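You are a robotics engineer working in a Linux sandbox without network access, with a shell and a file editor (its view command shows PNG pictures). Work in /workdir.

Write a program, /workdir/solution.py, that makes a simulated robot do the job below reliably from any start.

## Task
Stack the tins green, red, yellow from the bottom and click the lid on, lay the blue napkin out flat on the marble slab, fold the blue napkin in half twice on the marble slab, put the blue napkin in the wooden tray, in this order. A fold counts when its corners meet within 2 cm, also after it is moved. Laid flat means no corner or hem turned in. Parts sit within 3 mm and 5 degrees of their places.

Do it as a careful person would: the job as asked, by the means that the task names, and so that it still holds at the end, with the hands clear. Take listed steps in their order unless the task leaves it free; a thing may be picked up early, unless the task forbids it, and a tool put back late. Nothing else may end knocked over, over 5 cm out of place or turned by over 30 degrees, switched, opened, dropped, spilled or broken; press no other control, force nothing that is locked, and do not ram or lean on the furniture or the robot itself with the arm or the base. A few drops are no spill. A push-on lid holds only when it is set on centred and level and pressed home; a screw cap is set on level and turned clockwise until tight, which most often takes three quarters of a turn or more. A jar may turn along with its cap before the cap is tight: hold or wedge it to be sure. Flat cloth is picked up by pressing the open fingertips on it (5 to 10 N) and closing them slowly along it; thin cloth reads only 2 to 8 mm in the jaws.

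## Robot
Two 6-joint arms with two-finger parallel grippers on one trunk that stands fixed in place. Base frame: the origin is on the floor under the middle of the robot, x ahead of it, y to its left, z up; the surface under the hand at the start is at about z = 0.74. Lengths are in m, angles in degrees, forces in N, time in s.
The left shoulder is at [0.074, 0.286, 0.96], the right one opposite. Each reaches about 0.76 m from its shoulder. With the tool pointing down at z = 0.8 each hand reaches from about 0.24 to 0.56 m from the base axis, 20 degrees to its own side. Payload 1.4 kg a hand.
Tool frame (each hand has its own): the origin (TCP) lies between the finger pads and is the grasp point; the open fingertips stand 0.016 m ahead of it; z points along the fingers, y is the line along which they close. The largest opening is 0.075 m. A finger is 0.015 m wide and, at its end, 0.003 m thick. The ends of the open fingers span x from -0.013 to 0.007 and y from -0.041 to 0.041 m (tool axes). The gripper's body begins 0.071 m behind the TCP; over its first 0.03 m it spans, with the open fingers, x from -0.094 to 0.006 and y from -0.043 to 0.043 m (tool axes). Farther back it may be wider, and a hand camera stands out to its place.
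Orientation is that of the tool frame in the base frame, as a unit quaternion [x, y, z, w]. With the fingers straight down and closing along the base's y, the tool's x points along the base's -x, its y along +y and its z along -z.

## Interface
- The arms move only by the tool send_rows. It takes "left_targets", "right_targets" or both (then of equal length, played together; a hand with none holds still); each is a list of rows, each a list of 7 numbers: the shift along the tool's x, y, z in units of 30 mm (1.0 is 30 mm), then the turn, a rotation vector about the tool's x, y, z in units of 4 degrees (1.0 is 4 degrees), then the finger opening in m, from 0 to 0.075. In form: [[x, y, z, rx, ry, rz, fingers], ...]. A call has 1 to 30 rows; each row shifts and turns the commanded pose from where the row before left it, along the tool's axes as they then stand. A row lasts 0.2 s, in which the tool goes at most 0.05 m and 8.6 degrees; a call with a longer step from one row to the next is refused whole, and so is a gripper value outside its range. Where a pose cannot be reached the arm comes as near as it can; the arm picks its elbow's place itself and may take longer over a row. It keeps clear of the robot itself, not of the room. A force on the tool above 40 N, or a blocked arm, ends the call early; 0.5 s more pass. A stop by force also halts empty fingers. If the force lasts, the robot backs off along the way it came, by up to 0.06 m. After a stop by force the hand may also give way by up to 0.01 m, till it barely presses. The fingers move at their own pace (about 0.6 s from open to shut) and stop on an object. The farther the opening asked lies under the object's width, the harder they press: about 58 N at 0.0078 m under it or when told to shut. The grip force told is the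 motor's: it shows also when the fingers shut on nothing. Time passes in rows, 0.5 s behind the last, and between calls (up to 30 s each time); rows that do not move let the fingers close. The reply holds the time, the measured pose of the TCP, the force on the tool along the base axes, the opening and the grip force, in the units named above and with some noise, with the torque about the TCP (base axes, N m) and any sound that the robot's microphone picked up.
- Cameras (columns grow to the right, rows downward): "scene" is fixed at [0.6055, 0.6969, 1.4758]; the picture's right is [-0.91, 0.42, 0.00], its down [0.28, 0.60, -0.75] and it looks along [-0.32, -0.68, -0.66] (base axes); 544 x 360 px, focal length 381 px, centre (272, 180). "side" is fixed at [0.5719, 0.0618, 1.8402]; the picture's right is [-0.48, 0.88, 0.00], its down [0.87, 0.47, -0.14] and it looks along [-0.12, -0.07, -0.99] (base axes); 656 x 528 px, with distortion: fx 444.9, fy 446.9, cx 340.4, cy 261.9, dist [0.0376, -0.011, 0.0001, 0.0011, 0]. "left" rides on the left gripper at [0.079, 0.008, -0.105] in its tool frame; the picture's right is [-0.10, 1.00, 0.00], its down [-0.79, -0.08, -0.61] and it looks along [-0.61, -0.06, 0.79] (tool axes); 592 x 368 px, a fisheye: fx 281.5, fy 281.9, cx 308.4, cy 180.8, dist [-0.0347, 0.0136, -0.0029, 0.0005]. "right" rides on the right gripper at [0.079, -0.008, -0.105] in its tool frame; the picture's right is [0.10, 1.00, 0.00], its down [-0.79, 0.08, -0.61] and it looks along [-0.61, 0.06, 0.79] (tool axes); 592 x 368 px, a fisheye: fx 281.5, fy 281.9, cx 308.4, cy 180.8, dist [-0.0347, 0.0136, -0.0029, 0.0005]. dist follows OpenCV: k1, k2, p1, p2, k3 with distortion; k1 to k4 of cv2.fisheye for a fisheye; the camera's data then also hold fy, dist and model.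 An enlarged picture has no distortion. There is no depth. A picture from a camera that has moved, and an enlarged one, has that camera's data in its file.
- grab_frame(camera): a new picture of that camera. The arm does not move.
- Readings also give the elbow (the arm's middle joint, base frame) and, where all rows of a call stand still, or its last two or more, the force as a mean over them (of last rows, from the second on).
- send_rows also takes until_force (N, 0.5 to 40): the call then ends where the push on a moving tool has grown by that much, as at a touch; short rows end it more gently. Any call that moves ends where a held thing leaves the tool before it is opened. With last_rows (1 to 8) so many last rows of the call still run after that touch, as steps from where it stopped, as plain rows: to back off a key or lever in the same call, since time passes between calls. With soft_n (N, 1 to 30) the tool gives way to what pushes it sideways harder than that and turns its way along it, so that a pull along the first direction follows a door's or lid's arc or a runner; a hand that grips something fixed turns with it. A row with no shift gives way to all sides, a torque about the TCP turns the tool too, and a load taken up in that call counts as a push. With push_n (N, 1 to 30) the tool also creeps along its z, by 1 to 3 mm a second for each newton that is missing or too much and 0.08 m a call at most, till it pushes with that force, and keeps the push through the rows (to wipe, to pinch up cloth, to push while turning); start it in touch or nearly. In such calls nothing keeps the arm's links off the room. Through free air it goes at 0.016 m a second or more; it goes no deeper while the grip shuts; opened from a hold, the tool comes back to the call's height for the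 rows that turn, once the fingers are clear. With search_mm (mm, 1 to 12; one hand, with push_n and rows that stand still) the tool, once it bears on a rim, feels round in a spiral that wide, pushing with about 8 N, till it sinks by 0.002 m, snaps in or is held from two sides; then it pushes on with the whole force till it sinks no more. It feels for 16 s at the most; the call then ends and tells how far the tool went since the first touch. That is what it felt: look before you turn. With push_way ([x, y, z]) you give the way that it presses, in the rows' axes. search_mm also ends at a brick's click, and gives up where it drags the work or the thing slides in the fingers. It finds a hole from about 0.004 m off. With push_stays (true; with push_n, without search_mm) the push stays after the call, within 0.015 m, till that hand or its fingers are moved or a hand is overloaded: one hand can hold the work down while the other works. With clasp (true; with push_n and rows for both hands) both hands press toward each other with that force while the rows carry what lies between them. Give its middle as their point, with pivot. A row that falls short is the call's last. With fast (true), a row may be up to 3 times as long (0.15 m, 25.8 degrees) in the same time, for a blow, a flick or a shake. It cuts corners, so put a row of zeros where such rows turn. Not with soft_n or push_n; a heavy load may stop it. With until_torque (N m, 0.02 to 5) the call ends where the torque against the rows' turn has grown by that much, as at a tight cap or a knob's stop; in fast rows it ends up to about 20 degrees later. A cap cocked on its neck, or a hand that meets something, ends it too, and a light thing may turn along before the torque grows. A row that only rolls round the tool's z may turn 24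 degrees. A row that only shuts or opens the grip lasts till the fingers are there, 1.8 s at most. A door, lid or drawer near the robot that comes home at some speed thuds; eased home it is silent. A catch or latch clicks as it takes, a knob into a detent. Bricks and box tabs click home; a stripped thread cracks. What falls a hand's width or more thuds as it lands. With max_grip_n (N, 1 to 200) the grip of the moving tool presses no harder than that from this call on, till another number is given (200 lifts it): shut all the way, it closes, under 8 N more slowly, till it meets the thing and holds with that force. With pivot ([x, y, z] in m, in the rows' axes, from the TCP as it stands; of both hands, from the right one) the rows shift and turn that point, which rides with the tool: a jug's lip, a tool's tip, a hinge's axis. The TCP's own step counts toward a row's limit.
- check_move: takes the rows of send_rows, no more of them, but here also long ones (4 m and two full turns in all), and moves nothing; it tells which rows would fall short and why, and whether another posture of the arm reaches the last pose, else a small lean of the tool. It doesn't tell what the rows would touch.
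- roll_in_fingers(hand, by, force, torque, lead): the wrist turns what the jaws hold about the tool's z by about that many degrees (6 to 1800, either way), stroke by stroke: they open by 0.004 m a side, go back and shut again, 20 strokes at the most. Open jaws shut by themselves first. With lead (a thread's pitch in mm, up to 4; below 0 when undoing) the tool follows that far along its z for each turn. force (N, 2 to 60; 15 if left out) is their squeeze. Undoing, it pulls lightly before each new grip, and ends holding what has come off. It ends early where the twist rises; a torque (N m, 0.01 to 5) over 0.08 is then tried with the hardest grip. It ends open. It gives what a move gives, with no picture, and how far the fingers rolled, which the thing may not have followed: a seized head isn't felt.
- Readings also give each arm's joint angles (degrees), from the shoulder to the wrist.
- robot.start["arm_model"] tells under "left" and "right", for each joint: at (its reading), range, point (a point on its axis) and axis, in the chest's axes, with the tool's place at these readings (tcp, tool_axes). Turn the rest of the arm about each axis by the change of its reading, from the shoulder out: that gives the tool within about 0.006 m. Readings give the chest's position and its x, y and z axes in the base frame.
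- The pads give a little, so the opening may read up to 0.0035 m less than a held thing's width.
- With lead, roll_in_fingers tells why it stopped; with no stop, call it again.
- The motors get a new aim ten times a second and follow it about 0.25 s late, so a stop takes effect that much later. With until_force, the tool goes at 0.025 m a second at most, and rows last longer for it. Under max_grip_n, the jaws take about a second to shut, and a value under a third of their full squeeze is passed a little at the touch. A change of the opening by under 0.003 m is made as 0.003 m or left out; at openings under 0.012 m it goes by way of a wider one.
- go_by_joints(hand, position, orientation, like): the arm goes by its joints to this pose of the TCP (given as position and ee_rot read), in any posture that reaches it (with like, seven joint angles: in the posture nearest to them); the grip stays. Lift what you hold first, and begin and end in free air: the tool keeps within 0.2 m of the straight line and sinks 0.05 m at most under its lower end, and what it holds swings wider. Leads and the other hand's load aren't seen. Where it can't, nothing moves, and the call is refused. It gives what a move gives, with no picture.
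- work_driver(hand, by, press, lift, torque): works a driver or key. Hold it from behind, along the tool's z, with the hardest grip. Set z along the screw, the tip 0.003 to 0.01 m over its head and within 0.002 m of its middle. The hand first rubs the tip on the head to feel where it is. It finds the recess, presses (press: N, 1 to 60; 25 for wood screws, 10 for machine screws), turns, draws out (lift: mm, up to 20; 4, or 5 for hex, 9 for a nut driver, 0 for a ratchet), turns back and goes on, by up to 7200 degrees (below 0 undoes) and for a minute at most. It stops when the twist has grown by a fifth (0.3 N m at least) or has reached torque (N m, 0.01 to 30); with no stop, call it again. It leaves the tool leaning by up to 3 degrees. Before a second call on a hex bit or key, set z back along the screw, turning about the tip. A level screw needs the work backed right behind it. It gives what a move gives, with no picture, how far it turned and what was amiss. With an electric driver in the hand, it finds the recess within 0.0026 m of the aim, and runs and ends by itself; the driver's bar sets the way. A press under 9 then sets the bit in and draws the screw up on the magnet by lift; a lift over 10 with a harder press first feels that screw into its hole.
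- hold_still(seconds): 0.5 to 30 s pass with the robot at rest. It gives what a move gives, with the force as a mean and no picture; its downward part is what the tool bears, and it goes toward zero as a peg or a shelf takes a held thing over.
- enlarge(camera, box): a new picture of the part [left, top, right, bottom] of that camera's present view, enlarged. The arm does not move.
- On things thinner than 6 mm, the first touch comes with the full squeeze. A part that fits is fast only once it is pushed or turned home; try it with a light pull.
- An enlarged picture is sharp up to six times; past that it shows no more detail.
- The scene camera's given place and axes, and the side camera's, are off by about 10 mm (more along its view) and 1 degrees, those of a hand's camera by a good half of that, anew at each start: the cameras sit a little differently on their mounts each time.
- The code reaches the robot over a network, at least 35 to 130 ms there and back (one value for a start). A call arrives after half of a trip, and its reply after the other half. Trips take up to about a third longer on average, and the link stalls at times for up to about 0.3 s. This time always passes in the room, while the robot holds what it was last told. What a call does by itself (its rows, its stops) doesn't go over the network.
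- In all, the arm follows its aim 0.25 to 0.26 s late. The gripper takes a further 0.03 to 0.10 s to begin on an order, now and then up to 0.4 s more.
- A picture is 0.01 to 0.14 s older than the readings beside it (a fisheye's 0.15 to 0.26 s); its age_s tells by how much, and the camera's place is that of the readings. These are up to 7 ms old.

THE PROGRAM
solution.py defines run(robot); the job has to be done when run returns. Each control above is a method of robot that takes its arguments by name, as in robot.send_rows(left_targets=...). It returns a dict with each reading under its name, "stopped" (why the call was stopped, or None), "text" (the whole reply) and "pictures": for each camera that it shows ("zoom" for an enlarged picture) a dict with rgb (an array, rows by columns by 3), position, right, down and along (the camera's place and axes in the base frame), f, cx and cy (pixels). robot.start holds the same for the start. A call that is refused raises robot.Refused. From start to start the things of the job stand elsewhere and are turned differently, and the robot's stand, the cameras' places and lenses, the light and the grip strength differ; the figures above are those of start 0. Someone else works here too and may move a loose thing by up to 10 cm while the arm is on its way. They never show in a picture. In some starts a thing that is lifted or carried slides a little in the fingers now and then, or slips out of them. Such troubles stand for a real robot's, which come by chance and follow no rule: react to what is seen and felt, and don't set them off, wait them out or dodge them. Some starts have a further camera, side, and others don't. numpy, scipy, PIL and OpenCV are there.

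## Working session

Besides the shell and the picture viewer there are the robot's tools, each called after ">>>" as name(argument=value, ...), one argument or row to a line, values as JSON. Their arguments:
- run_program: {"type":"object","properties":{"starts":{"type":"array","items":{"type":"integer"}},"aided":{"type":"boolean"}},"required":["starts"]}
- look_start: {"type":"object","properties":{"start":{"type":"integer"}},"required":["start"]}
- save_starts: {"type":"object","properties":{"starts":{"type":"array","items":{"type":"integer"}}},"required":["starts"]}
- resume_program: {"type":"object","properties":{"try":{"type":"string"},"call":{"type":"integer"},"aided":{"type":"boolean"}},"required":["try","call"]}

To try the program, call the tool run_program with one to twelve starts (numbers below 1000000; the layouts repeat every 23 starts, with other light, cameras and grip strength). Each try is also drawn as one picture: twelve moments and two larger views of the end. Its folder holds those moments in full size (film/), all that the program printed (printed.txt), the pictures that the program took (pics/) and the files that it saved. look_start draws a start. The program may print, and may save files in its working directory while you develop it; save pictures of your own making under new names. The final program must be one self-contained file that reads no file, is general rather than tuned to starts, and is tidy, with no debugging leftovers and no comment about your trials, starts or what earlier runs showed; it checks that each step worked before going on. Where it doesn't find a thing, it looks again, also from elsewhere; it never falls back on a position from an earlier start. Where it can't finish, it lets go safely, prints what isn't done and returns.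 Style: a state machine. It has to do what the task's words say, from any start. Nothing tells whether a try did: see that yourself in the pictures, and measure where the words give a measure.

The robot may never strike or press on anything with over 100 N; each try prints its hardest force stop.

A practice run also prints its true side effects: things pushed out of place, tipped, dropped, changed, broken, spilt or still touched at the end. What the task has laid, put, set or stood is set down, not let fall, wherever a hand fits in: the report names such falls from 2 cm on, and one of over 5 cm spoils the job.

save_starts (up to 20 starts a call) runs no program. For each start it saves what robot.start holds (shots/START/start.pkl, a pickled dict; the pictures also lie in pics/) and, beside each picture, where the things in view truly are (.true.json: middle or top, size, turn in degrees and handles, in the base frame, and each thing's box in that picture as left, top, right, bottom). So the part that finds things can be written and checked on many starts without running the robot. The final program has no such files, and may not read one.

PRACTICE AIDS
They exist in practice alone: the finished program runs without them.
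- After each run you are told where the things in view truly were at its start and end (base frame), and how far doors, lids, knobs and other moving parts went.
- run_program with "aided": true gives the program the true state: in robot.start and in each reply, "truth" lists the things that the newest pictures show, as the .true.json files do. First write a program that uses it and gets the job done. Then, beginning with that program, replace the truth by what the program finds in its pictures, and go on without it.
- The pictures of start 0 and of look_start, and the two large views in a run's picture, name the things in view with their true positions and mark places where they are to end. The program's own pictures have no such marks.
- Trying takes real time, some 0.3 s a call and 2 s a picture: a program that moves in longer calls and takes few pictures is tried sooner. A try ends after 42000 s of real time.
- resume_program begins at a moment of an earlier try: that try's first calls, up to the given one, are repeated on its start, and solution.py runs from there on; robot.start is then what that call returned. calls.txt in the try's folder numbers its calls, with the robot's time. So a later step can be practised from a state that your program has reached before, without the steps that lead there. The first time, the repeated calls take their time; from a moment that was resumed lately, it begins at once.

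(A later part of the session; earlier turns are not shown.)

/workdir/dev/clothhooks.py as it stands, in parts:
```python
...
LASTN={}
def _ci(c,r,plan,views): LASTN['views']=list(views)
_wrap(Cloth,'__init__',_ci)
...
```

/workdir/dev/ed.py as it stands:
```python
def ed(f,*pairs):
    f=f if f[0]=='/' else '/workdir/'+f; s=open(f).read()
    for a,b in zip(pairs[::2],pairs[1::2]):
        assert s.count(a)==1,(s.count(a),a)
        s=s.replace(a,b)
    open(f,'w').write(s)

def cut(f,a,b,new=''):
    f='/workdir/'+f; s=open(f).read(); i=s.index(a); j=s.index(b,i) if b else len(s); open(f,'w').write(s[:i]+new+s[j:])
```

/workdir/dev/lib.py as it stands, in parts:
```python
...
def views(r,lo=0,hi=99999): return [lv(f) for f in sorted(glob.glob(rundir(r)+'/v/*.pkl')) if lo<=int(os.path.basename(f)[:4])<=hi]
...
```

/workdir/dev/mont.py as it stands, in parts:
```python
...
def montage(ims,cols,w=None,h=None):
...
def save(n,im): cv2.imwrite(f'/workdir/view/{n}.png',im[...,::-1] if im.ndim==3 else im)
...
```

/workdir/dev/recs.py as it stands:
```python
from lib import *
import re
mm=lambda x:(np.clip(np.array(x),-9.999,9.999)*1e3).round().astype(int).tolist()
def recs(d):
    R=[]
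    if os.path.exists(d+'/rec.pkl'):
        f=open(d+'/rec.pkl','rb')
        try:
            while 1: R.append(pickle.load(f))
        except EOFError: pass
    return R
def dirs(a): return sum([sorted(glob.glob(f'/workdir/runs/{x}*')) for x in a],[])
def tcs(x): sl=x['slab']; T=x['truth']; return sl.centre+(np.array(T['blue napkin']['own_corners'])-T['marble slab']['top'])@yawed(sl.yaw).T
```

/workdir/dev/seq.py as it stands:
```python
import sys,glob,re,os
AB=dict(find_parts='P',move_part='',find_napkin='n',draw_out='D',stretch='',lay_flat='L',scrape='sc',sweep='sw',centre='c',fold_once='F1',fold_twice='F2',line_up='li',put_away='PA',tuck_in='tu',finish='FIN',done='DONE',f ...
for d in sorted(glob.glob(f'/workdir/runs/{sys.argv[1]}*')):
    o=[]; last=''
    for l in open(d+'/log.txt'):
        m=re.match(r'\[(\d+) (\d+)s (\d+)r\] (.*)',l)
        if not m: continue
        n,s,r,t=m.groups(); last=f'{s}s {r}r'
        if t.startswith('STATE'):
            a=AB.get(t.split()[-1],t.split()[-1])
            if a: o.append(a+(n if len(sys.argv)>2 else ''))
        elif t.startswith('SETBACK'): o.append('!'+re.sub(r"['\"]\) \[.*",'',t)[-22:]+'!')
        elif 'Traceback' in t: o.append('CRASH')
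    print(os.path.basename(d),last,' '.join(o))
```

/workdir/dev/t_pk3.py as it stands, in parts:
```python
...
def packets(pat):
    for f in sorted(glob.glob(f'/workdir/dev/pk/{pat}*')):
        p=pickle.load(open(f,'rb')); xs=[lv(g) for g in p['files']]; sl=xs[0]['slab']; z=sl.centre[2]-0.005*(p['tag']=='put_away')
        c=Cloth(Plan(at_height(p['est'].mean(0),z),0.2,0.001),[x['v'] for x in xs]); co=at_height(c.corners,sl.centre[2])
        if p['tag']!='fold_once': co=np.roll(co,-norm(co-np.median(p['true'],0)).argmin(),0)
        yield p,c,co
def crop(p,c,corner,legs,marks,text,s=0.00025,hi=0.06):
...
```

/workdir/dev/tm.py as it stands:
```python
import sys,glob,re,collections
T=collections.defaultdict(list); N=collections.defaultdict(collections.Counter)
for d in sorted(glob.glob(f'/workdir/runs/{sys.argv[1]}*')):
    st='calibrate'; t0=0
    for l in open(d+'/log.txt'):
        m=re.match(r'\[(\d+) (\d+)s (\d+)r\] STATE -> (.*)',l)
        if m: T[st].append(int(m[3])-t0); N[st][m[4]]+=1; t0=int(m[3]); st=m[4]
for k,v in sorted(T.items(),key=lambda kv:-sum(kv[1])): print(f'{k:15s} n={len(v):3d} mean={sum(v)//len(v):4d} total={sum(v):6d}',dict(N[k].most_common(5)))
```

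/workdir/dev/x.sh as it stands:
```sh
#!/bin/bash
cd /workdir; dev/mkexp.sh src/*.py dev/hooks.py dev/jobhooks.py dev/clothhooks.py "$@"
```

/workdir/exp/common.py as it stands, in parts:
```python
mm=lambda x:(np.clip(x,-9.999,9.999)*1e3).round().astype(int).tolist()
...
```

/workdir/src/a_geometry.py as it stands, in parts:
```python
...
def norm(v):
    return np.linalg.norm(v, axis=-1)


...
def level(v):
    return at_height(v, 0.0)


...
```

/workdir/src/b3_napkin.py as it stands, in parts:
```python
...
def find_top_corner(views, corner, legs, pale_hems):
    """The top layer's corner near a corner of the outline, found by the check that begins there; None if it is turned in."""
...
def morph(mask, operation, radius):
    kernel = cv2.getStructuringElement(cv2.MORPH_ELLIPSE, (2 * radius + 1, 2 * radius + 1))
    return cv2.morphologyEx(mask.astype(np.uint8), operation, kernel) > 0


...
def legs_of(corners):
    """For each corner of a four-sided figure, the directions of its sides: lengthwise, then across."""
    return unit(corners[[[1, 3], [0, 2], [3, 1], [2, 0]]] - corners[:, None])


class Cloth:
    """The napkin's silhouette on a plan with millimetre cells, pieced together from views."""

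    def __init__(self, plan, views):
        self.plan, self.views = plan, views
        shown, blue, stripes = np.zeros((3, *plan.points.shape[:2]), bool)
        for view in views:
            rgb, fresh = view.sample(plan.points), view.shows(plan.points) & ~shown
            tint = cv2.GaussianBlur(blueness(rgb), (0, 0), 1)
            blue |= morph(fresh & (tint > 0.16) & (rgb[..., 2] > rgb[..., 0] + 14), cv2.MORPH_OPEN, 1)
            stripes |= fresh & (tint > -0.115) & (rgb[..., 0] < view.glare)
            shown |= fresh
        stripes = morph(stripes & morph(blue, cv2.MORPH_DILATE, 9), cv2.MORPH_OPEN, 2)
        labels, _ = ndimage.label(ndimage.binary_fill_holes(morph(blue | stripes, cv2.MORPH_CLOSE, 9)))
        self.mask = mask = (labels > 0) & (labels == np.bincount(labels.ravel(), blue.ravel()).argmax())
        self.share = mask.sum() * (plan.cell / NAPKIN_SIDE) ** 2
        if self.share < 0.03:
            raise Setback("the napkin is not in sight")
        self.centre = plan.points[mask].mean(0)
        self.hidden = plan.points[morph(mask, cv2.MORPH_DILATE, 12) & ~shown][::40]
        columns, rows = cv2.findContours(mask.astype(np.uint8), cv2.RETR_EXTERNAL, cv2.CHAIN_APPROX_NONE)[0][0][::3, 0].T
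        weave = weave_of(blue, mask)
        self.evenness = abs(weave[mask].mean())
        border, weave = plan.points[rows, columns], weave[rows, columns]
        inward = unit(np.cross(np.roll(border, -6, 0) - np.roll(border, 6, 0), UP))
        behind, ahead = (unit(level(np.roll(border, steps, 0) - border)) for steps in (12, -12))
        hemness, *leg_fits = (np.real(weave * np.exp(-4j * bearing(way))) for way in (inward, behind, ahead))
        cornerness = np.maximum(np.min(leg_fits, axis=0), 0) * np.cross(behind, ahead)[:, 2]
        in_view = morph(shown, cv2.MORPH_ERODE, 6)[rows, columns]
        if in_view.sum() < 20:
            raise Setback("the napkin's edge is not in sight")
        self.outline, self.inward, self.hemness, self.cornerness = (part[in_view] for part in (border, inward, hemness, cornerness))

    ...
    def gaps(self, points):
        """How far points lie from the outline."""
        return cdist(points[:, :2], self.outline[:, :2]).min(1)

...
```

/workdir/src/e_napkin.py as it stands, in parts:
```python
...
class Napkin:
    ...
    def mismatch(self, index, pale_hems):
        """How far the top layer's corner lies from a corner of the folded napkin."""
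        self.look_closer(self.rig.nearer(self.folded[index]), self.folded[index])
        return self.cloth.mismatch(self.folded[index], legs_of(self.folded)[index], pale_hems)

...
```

View /workdir/view/v.png

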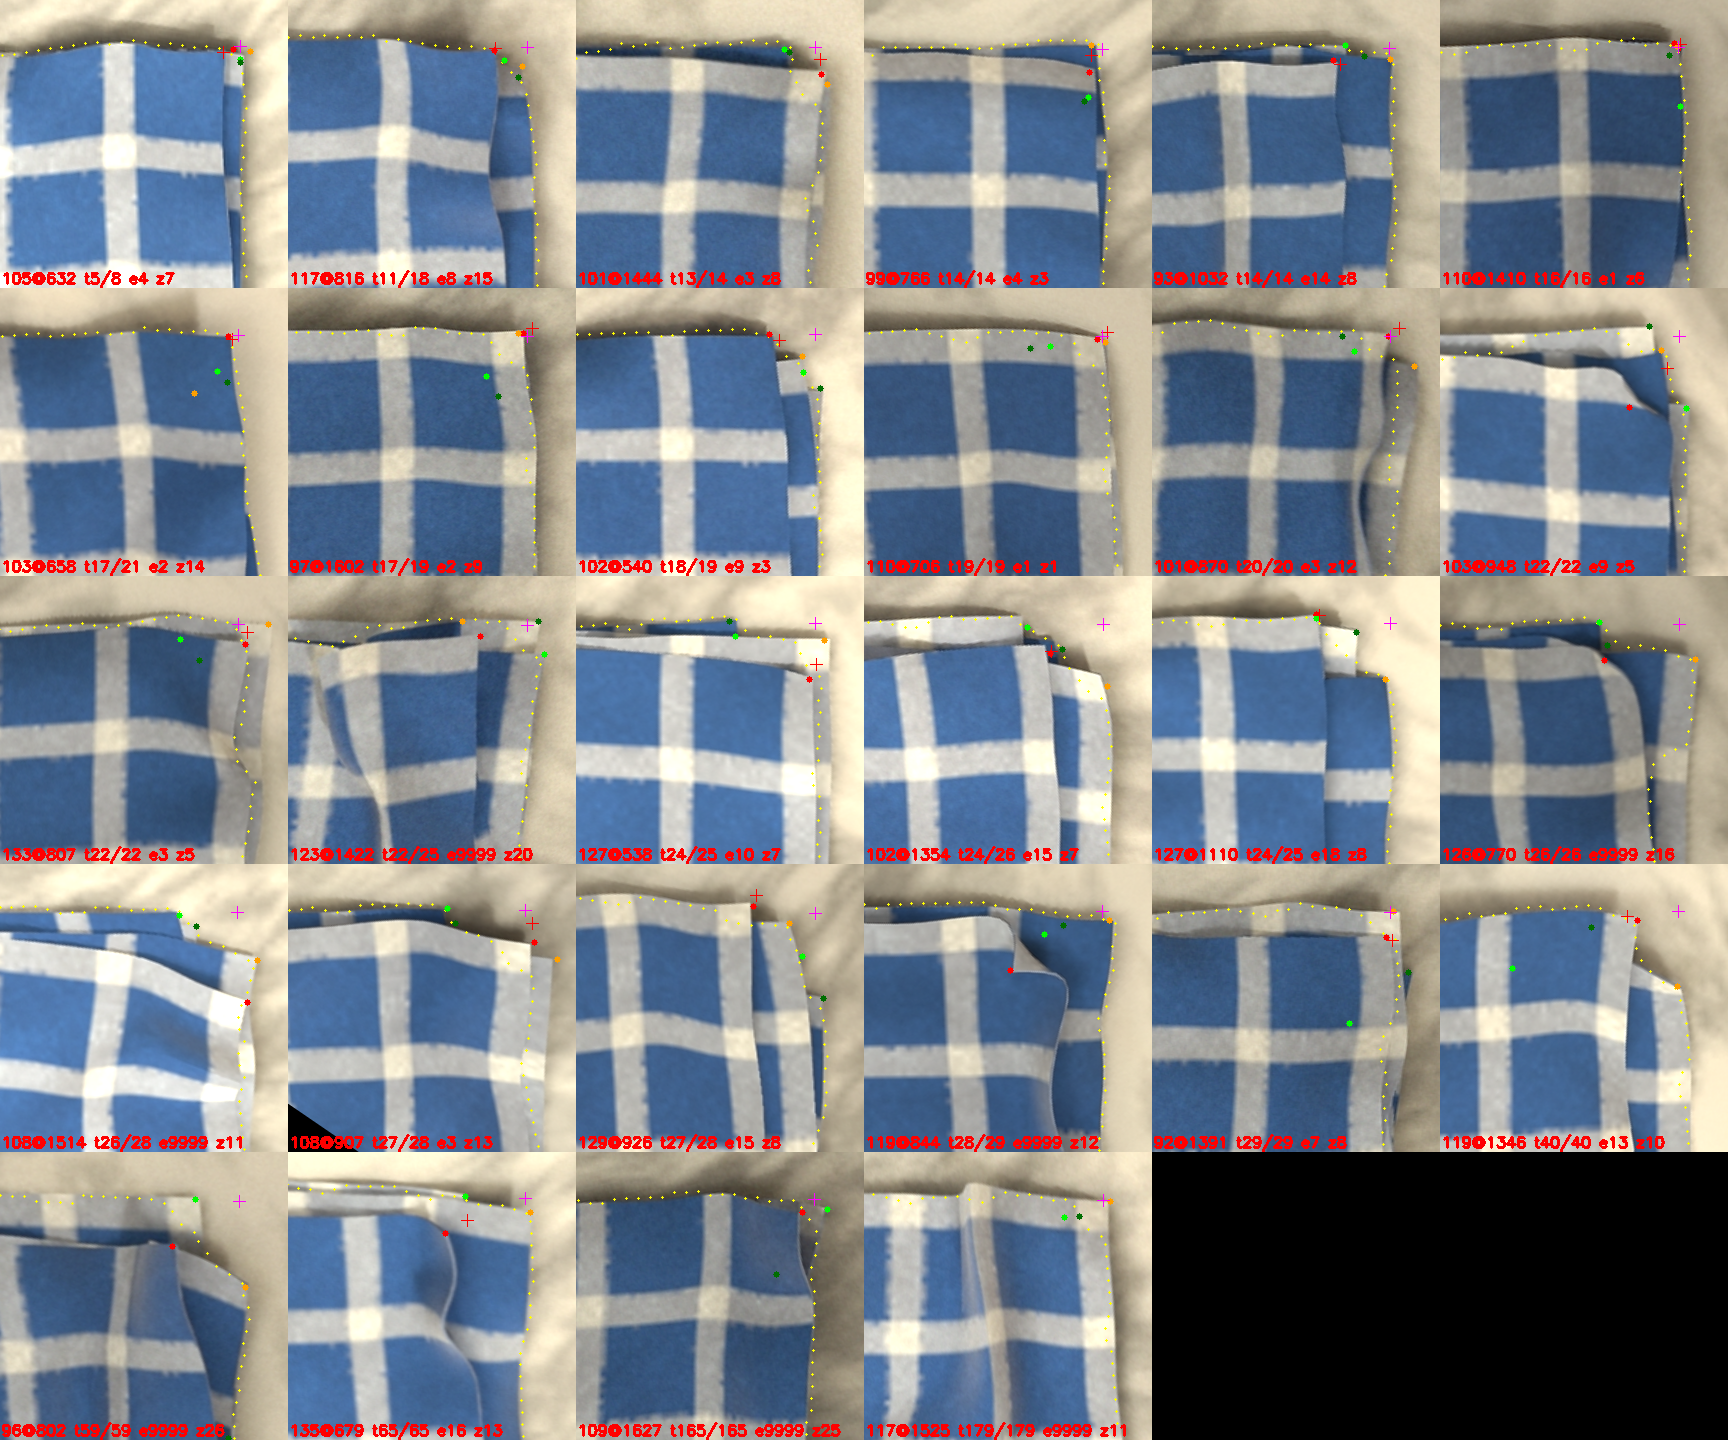

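```bash
cd /workdir/dev && python3 seq.py 224 | cut -c1-900; python3 seq.py 225 | cut -c1-700; python3 tm.py 224
```

```text
224_start101 2198s 4146r P n D !up between the fingers! n D D D L sc sw sc smooth smooth smooth smooth slide_to_mat F1 slide_out slide_out F2 ! not catch both layers! n F2 li PA FIN !annot be reached there! n D L sc sw sc smooth sw sc smooth smooth F1 !me up in a clean ridge! n sw slide_to_mat F1 slide_out slide_out slide_out F2 li PA FIN DONE
224_start102 2172s 4205r P n D L sc F1 slide_out slide_out F2 li PA FIN n D D L sc smooth F1 D L sc sw sc smooth smooth smooth smooth sw sc F1 slide_out slide_out F2 li PA FIN DONE
224_start103 2175s 4303r P n D D D D L sc F1 slide_out slide_out F2 D L smooth smooth F1 slide_out slide_out F2 li PA fe n D !s now the measured one! n D L sc sw sc smooth sw sc sw L !annot be reached there! n sc sw sc smooth !annot be reached there! n sw sc sw D
224_start105 2217s 4314r P n D L sc F1 !me up in a clean ridge! n F1 !me up in a clean ridge! n F1 slide_out slide_out F2 li PA !up between the fingers! n li PA fe n D L smooth smooth smooth slide_to_mat F1 D L sc sw sc smooth F1 !me up in a clean ridge! n F1 D D L sc smooth F1 D
224_start108 2429s 4502r P !es not sit in the hand! P !rt is not where it was! P !rt is not where it was! P !rt is not where it was! P n D L L D L !ipped from the fingers! n D L sc smooth F1 slide_out slide_out F2 li PA FIN n D L sc sw sc smooth sw sc sw L sc sw smooth smooth F1 slide_out slide_out F2 li PA FIN DONE
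224_start109 2437s 4486r P n D D D L smooth F1 D L sc sw sc smooth sw sc sw smooth smooth F1 D L sc sw sc smooth sw sc F1 slide_out slide_out F2 ! not catch both layers! n F2 ! not catch both layers! n D L sc sw sc smooth smooth smooth F1 !me up in a clean ridge! n F1 slide_out slide_out slide_out F2 ! not catch both layers! n F2 D
224_start110 2249s 4201r P n D D sc sw sc smooth smooth sw sc F1 slide_out slide_out slide_out F2 li PA FIN n D D L sc smooth smooth slide_to_mat F1 !me up in a clean ridge! n sw F1 !me up in a clean ridge! n sc smooth F1 !me up in a clean ridge! n sw sc F1 slide_out slide_out slide_out F2 li PA FIN DONE
224_start92 2143s 3961r P n D D L sc sw sc smooth sw sc sw L sc sw sc smooth sw sc sw D L smooth sc sw sc smooth sw sc sw L slide_to_mat sc F1 !me up in a clean ridge! n sw sc F1 slide_out slide_out F2 li PA FIN DONE
224_start93 2025s 4361r P n D L L D D L sc sw sc smooth smooth smooth smooth smooth slide_to_mat sw F1 slide_out slide_out slide_out F2 D !s now the measured one! n D D D D D D
224_start96 1996s 4314r P n D D D D L sc smooth smooth slide_to_mat F1 !me up in a clean ridge! n sw sc F1 slide_out slide_out F2 D L sc sw sc smooth smooth sw slide_to_mat F1 D D !up between the fingers! n D D D
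224_start97 2574s 4656r P n D !up between the fingers! n D !up between the fingers! n D !s now the measured one! n D L sc smooth slide_to_mat F1 slide_out slide_out slide_out slide_out slide_out slide_out slide_out F2 !s now the measured one! n slide_out F2 !s now the measured one! n F2 ! not catch both layers! n slide_out F2 ! not catch both layers! n slide_out slide_out F2 !napkin is not in sight! n L D D L L sc sw sc smooth sw sc smooth smooth F1 slide_out slide_out F2 ! not catch both layers! n slide_out slide_out slide_out slide_out F2 li PA FIN DONE
224_start99 1902s 4321r P n D L !up between the fingers! n L !up between the fingers! n fe n D D L sc smooth F1 slide_out slide_out slide_out F2 D L sc F1 D fe n D D !napkin is not in sight! n D
225_start117 2201s 4695r 19} 20} 26} 32} 35} 41} 42} 43} 46} 47} 49} !me up in a clean ridge! 52} 54} !me up in a clean ridge! 63} 64} 65} 66} 101} 103} 104} 105} 117} 120} 123} 123} 125} !napkin is not in sight! 127} 129} 131} 131} 132} 134} 134} 135} 137} !me up in a clean ridge! 140} 142} 143} 144} !me up in a clean ridge! 149} 151} 151} 152} 153} 154} 181} 183} 185} 186} ! not catch both layers! 186} 187} 197}
225_start119 2118s 4672r 18} 19} 25} 31} 36} 37} 39} 40} 42} 43} 44} 45} 47} 49} 50} 52} 53} 55} 56} 58} !me up in a clean ridge! 60} 61} 78} 81} 83} 94} !napkin is not in sight! 96} 97} 98} 99} 101} 102} 104} 105} 106} 106} 108} 109} 112} 113} 128} 130} 132} 143} 144} 148} 148}
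225_start122 1982s 4312r 17} 19} 24} 30} 35} 36} 37} 37} 39} 41} 42} 43} 45} 48} 49} !annot be reached there! 49} 50} 53} 55} 56} 58} 59} 61} 62} 63} 65} 66} 68} 69} 71} 72} 74} 92} 95} 95} 95} 97} 98} 99} 101} 102} 104} 105} 108} 110} 111} 113}
225_start123 2124s 4396r 19} 20} 26} 31} 38} 38} 39} 41} 42} 46} 47} 48} !me up in a clean ridge! 52} 54} 55} 57} !me up in a clean ridge! 59} 60} 86} 87} 88} 90} 91} 92} !me up in a clean ridge! 95} 97} 99} 100} !me up in a clean ridge! 104} 106} 107} 109} !me up in a clean ridge! 112} 113} 115} 116} !me up in a clean ridge! 123} 124} 126} 127} !me up in a clean ridge! 129} 131} 132} 134} 135} 153} 155} 156} 158} 169}
225_start124 2385s 4812r 17} 21} 24} 29} 34} 38} 43} 44} 46} 47} 47} 49} 50} 52} 53} 54} 56} 82} 84} 85} 87} 88} 89} 90} 92} 93} 94} 96} 97} 100} 103} 119} 121} 122} 123} 124} 126} 127} 128} 130} 131} 133} 134} 135} 137} 138} 141} 165}
225_start126 1786s 4357r 18} 19} 25} 30} 35} 40} 40} 41} 42} 43} 44} 46} 47} 49} 50} 51} 79} 81} 83} 91} 94} !s now the measured one! 94} 94} 96} 97} 99} 100} 101} 103} 104} 105} 106} 108} 109} !me up in a clean ridge! 112}
225_start127 1785s 4642r 19} 20} 26} 32} 38} 38} 41} 42} 43} 44} 58} 60} 61} 72} 73} 77} 78} 80} 81} 81} 82} 83} 84} 85} 86} 86} 88} 89} 108} 111} 113} 124} 125} 129} 130}
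225_start129 2085s 4335r 19} 20} 24} 30} !s now the measured one! 33} 35} 41} 46} 50} 56} 56} 58} 58} 60} 61} 61} 62} 62} 64} 65} 67} 68} 71} 73} 74} 76} 97} 100} 102} 103} 118} 119} 122} 123} 126} !napkin is not in sight! 127} 129} 132} 134} !up between the fingers! 134} 134} 137} 138} 139} 141} 143} 144} 146} 148} 149}
225_start132 1900s 4307r 16} 18} 21} 26} 31} 35} 40} 41} 41} 42} 43} 44} 44} 46} 47} 48} 49} 50} 51} 52} !me up in a clean ridge! 56} 58} !napkin is not in sight! 70} 70} 72} 73} 74} 76} 77} 78} 80} 81} 82} 83} 84} 86} 87} 88} 89} 91} 93} 94} 95} 96} 96} 98} 99}
225_start133 2320s 4840r !too little of the slab! 9} !too little of the slab! 25} 41} 43} 49} 54} 58} 64} 64} 67} 67} 69} 71} 72} 74} 91} 94} 96} 98} 108} 110} 113} 113} 115} 118} !up between the fingers! 118} 119} 121} 122} 123} 125} 126} 128} 129} 130} 131} 133} 134} 135} 136} 138} 139} 141} 142} 177} 179}
225_start134 938s 797r 18} 19} 24} 30} 35} 40} 45} !s now the measured one! 47} !ack('not in sight: lid! 54} 56} !rt is not where it was! 57} 60} !rt is not where it was! 61} !ack('not in sight: lid! 68} !ack('not in sight: lid! 74} 76} !rt is not where it was! 77} !ack('not in sight: lid! 84} !ack('not in sight: lid! 90} !ack('not in sight: lid! 97}
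225_start135 2197s 4387r 18} 19} 22} 27} 32} 38} 41} 47} 48} 48} 50} 51} 53} 65} 67} 69} 71} 83} 84} 88} 88} 90} 92} 93} 93} 95} 97} 98} 98} 100} 101} 102} 103} 104} 105} 106} 107} 108} 110} 111} 112} 112} 113} 114} !me up in a clean ridge! 118} 120} 121} 121} 123} 124} 124} 126}
draw_out        n= 72 mean= 169 total= 12227 {'stretch': 65, 'find_napkin': 7}
stretch         n= 62 mean= 133 total=  8278 {'lay_flat': 32, 'draw_out': 27, 'find_napkin': 1, 'scrape': 1, 'fetch': 1}
fold_once       n= 37 mean= 145 total=  5394 {'slide_out': 19, 'find_napkin': 10, 'draw_out': 8}
scrape          n= 63 mean=  66 total=  4160 {'smooth': 27, 'sweep': 25, 'fold_once': 11}
lay_flat        n= 41 mean= 100 total=  4120 {'scrape': 26, 'smooth': 4, 'find_napkin': 4, 'lay_flat': 3, 'draw_out': 3}
fold_twice      n= 27 mean= 129 total=  3505 {'line_up': 12, 'find_napkin': 10, 'draw_out': 5}
move_part       n= 55 mean=  49 total=  2746 {'move_part': 39, 'find_napkin': 12, 'find_parts': 4}
slide_out       n= 57 mean=  46 total=  2647 {'slide_out': 34, 'fold_twice': 23}
smooth          n= 56 mean=  41 total=  2342 {'smooth': 23, 'fold_once': 13, 'sweep': 12, 'slide_to_mat': 6, 'find_napkin': 1}
sweep           n= 44 mean=  33 total=  1464 {'scrape': 32, 'lay_flat': 4, 'slide_to_mat': 2, 'draw_out': 2, 'smooth': 2}
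calibrate       n= 12 mean=  93 total=  1119 {'find_parts': 12}
put_away        n= 13 mean=  73 total=   960 {'finish': 10, 'fetch': 2, 'find_napkin': 1}
line_up         n= 13 mean=  67 total=   873 {'put_away': 13}
fetch           n=  4 mean= 124 total=   498 {'find_napkin': 4}
find_napkin     n= 54 mean=   8 total=   478 {'draw_out': 30, 'sweep': 6, 'fold_twice': 4, 'fold_once': 4, 'slide_out': 4}
finish          n= 10 mean=  47 total=   471 {'done': 6, 'find_napkin': 4}
slide_to_mat    n=  9 mean=  30 total=   271 {'fold_once': 7, 'scrape': 1, 'sweep': 1}
find_parts      n= 16 mean=  13 total=   217 {'move_part': 16}
```

```bash
cd /workdir && sed -n '540,640p' runs/224_start105/calls.txt | cut -c1-60 | paste - - - ; grep -n "STATE" runs/224_start105/log.txt | sed -n '20,32p' | cut -c1-80; cat dev/seq.py dev/tm.py
```

```text
540 714.7 s go_by_joints	541 717.4 s send_rows	542 718.3 s go_by_joints
543 723.2 s send_rows	544 724.3 s hold_still	545 724.3 s enlarge
546 724.5 s enlarge	547 725.5 s go_by_joints	548 730.6 s send_rows
549 731.3 s go_by_joints	550 735.5 s send_rows	551 736.8 s send_rows
552 737.5 s send_rows	553 738.2 s send_rows	554 739.6 s send_rows
555 741.2 s send_rows	556 742.2 s send_rows	557 743.4 s send_rows
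558 744.5 s send_rows	559 745.3 s go_by_joints	560 749.9 s send_rows
561 750.7 s go_by_joints	562 752.9 s send_rows	563 753.9 s hold_still
564 754.0 s enlarge	565 754.9 s go_by_joints	566 757.3 s send_rows
567 758.3 s hold_still	568 758.4 s enlarge	569 758.5 s enlarge
570 759.3 s go_by_joints	571 761.3 s send_rows	572 762.7 s send_rows
573 763.4 s send_rows	574 764.2 s send_rows	575 767.3 s send_rows
576 768.7 s send_rows	577 769.5 s send_rows	578 770.2 s send_rows
579 771.2 s hold_still	580 771.3 s enlarge	581 772.1 s go_by_joints
582 776.4 s send_rows	583 777.8 s send_rows	584 778.5 s send_rows
585 779.3 s send_rows	586 780.4 s send_rows	587 781.4 s send_rows
588 783.4 s send_rows	589 787.6 s send_rows	590 788.4 s send_rows
591 789.4 s hold_still	592 789.5 s enlarge	593 791.8 s send_rows
594 792.6 s send_rows	595 793.6 s hold_still	596 793.7 s enlarge
597 796.3 s send_rows	598 797.1 s send_rows	599 797.8 s send_rows
600 798.9 s hold_still	601 798.9 s enlarge	602 800.0 s hold_still
603 800.0 s enlarge	604 801.0 s send_rows	605 803.2 s send_rows
606 803.2 s enlarge	607 804.2 s send_rows	608 806.9 s send_rows
609 807.7 s go_by_joints	610 810.8 s send_rows	611 811.6 s go_by_joints
612 813.8 s send_rows	613 814.8 s hold_still	614 814.9 s enlarge
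615 815.8 s go_by_joints	616 817.4 s send_rows	617 818.5 s hold_still
618 818.5 s enlarge	619 819.5 s go_by_joints	620 820.6 s send_rows
621 821.6 s hold_still	622 821.7 s enlarge	623 822.6 s go_by_joints
624 824.6 s send_rows	625 825.6 s hold_still	626 825.7 s enlarge
627 826.7 s go_by_joints	628 830.6 s send_rows	629 831.5 s go_by_joints
630 834.4 s send_rows	631 835.5 s hold_still	632 835.5 s enlarge
633 836.5 s go_by_joints	634 840.0 s send_rows	635 841.1 s hold_still
636 841.1 s enlarge	637 841.4 s enlarge	638 842.4 s go_by_joints
639 845.2 s send_rows	640 846.0 s go_by_joints	
145:[653 867s 1556r] STATE -> put_away
150:[665 886s 1592r] STATE -> find_napkin
154:[673 894s 1598r] STATE -> line_up
157:[687 911s 1634r] STATE -> put_away
165:[707 943s 1702r] STATE -> fetch
174:[742 1002s 1889r] STATE -> find_napkin
177:[760 1023s 1905r] STATE -> draw_out
181:[782 1061s 2014r] STATE -> stretch
186:[805 1104s 2106r] STATE -> lay_flat
191:[832 1155s 2200r] STATE -> smooth
195:[861 1194s 2249r] STATE -> smooth
199:[887 1235s 2296r] STATE -> smooth
203:[912 1270s 2334r] STATE -> slide_to_mat
import sys,glob,re,os
AB=dict(find_parts='P',move_part='',find_napkin='n',draw_out='D',stretch='',lay_flat='L',scrape='sc',sweep='sw',centre='c',fold_once='F1',fold_twice='F2',line_up='li',put_away='PA',tuck_in='tu',finish='FIN',done='DONE',fetch='fe',calibrate='cal')
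for d in sorted(glob.glob(f'/workdir/runs/{sys.argv[1]}*')):
    o=[]; last=''
    for l in open(d+'/log.txt'):
        m=re.match(r'\[(\d+) (\d+)s (\d+)r\] (.*)',l)
        if not m: continue
        n,s,r,t=m.groups(); last=f'{s}s {r}r'
        if t.startswith('STATE'):
            a=AB.get(t.split()[-1],t.split()[-1])
            if a: o.append(a+(n if len(sys.argv)>2 else ''))
        elif t.startswith('SETBACK'): o.append('!'+re.sub(r"['\"]\) \[.*",'',t)[-22:]+'!')
        elif 'Traceback' in t: o.append('CRASH')
    print(os.path.basename(d),last,' '.join(o))
import sys,glob,re,collections
T=collections.defaultdict(list); N=collections.defaultdict(collections.Counter)
for d in sorted(glob.glob(f'/workdir/runs/{sys.argv[1]}*')):
    st='calibrate'; t0=0
    for l in open(d+'/log.txt'):
        m=re.match(r'\[(\d+) (\d+)s (\d+)r\] STATE -> (.*)',l)
        if m: T[st].append(int(m[3])-t0); N[st][m[4]]+=1; t0=int(m[3]); st=m[4]
for k,v in sorted(T.items(),key=lambda kv:-sum(kv[1])): print(f'{k:15s} n={len(v):3d} mean={sum(v)//len(v):4d} total={sum(v):6d}',dict(N[k].most_common(5)))
```

```bash
cd /workdir/dev && cat > t_pk4.py <<'E'
from t_pk3 import *
ims=[]; k=int(sys.argv[1])
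for p,c,co in packets('fold_once'):
    T=p['true']; legs=legs_of(co)[k]; pale=p['pale'][k]; f=find_top_corner(c.views,co[k],legs,pale); e=c.mismatch(co[k],legs,pale); t=norm(level(T[k]-T[3-k]))
    if k==1: c.views=c.views[1:]
    if e<0.0115: ims.append((t,crop(p,c,co[k],legs,[f,co[k]],f"t{mm(t)} e{mm(e)} L{mm(norm(co[k]-co[3-k]))} W{mm(norm(co[1]-co[2]))}",0.00033,0.08)))
print(len(ims)); save('v',montage([i for _,i in sorted(ims,key=lambda x:x[0])][-30:],6))
E
python3 t_pk4.py 2
```

```text
34
```

View /workdir/view/v.png

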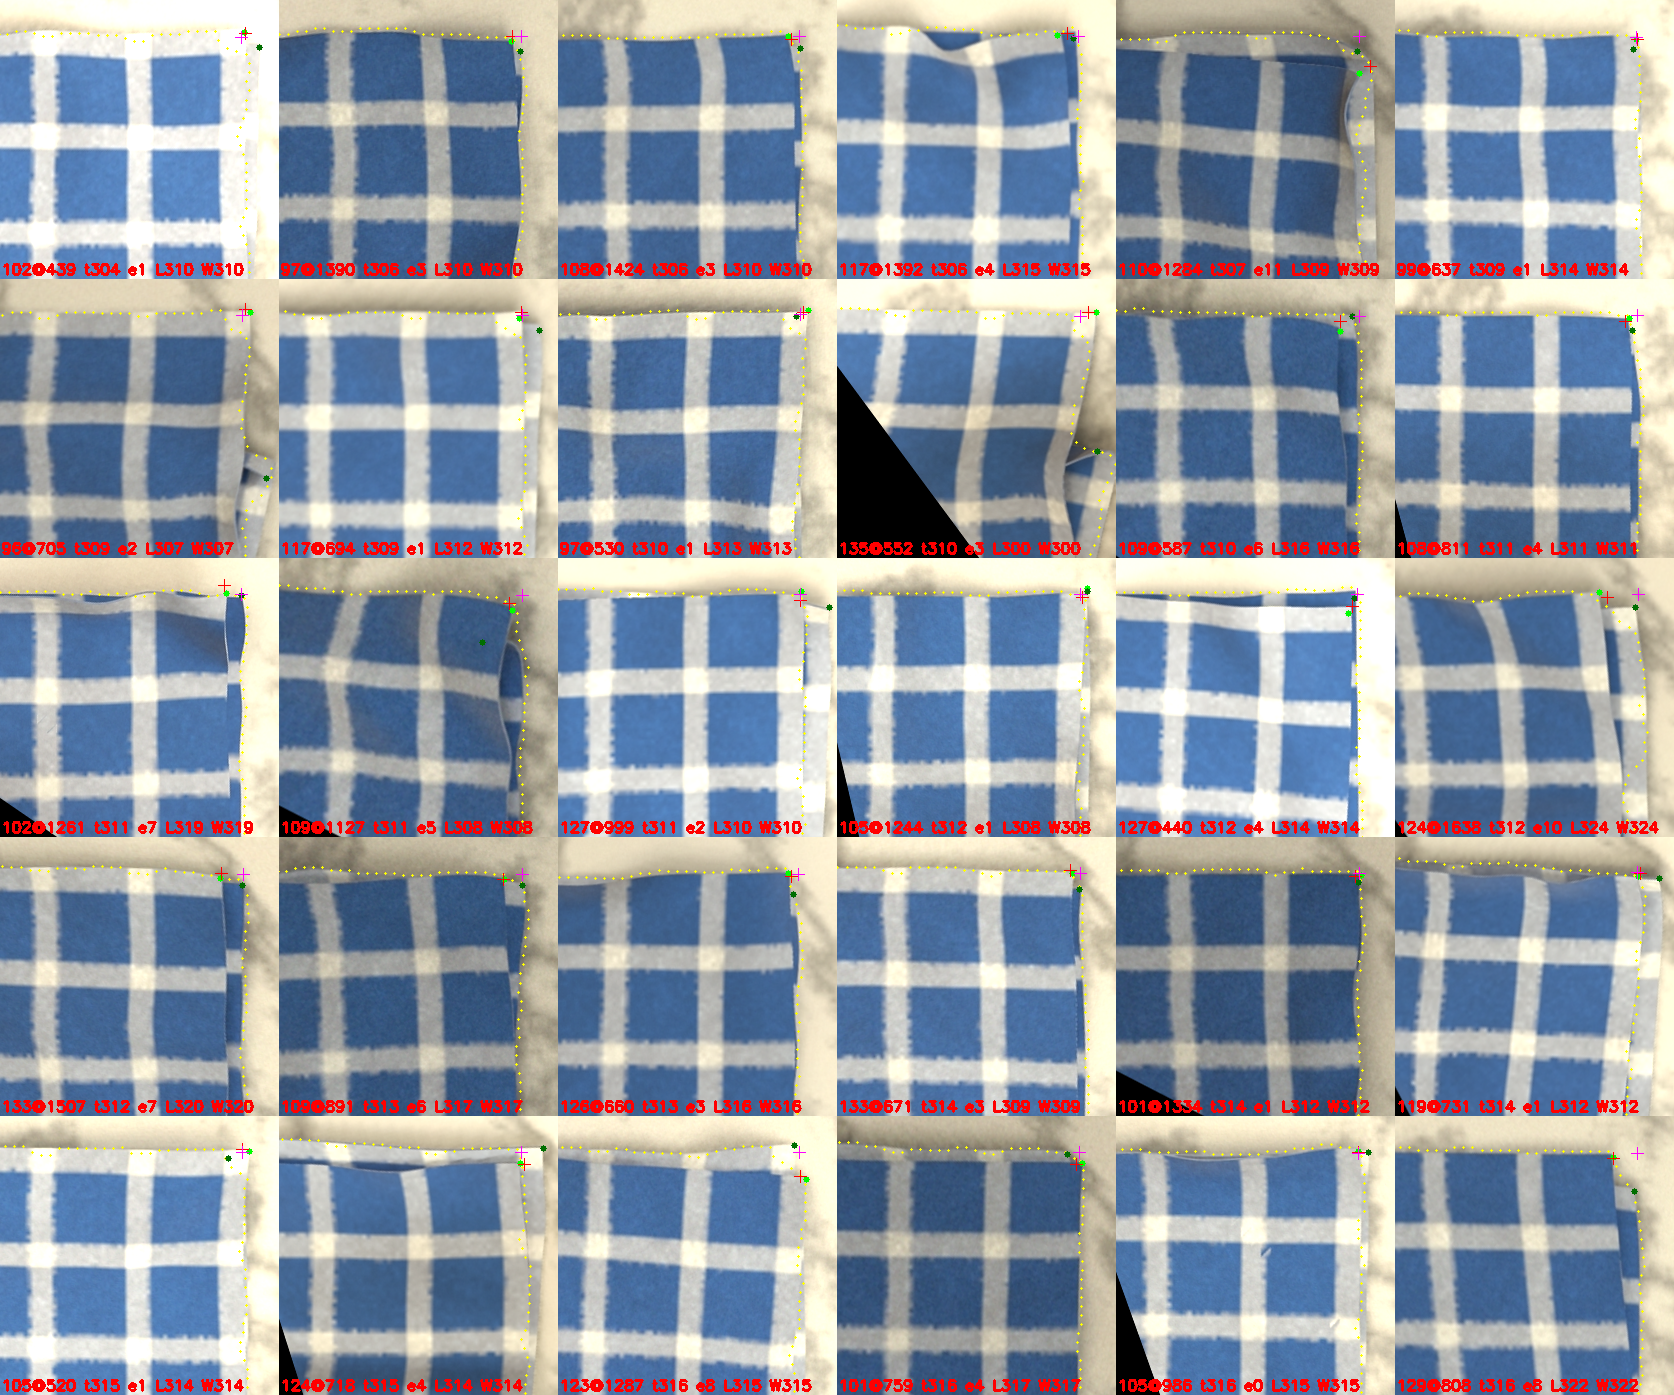

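```bash
cd /workdir && python3 - <<'E'
import sys; sys.path.insert(0,'dev')
from ed import *
ed('src/b3_napkin.py','''    """The napkin's silhouette on a plan with millimetre cells, pieced together from views."""

    def __init__(self, plan, views):''','''    """The napkin's silhouette on a plan with millimetre cells, pieced together from views: its blue, with a pale fringe."""

    def __init__(self, plan, views, fringe=9):''','morph(blue, cv2.MORPH_DILATE, 9)','morph(blue, cv2.MORPH_DILATE, fringe)')
ed('dev/clothhooks.py','def _ci(c,r,plan,views):','def _ci(c,r,plan,views,*a):')
ed('dev/t_pk3.py',"[x['v'] for x in xs]); co","[x['v'] for x in xs],int(os.environ.get('FR',18))); co")
E
cd dev && cat > t_pk4.py <<'E'
from t_pk3 import *
def bound(c,corner,legs):
    pl=((c.outline-corner)@np.linalg.pinv(legs)); pl=pl[pl.max(1)<0.07]
    return corner+(np.percentile(pl,4,axis=0)+0.001)@legs
ims=[]; k=int(sys.argv[2])
for p,c,co in packets(sys.argv[1]):
    T=p['true']; legs=legs_of(co)[k]; pale=p['pale'][k]; f=find_top_corner(c.views,co[k],legs,pale); e=c.mismatch(co[k],legs,pale); t=norm(level(T[k]-T[k^1])) if k else cdist(T[:,:2],T[:,:2]).max()
    if k==1: c.views=c.views[1:]
    b=bound(c,co[k],legs)
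    if f is not None: ims.append((t,crop(p,c,co[k],legs,[f,co[k],b],f"t{mm(t)} e{mm(e)} b{mm(norm(level(f-b)))} g{mm(c.gaps(b[None])[0])}",0.00033,0.08)))
print(len(ims)); save('v',montage([i for _,i in sorted(ims,key=lambda x:x[0])][-30:],6))
E
python3 t_pk4.py fold_once 2
```

```text
42
```

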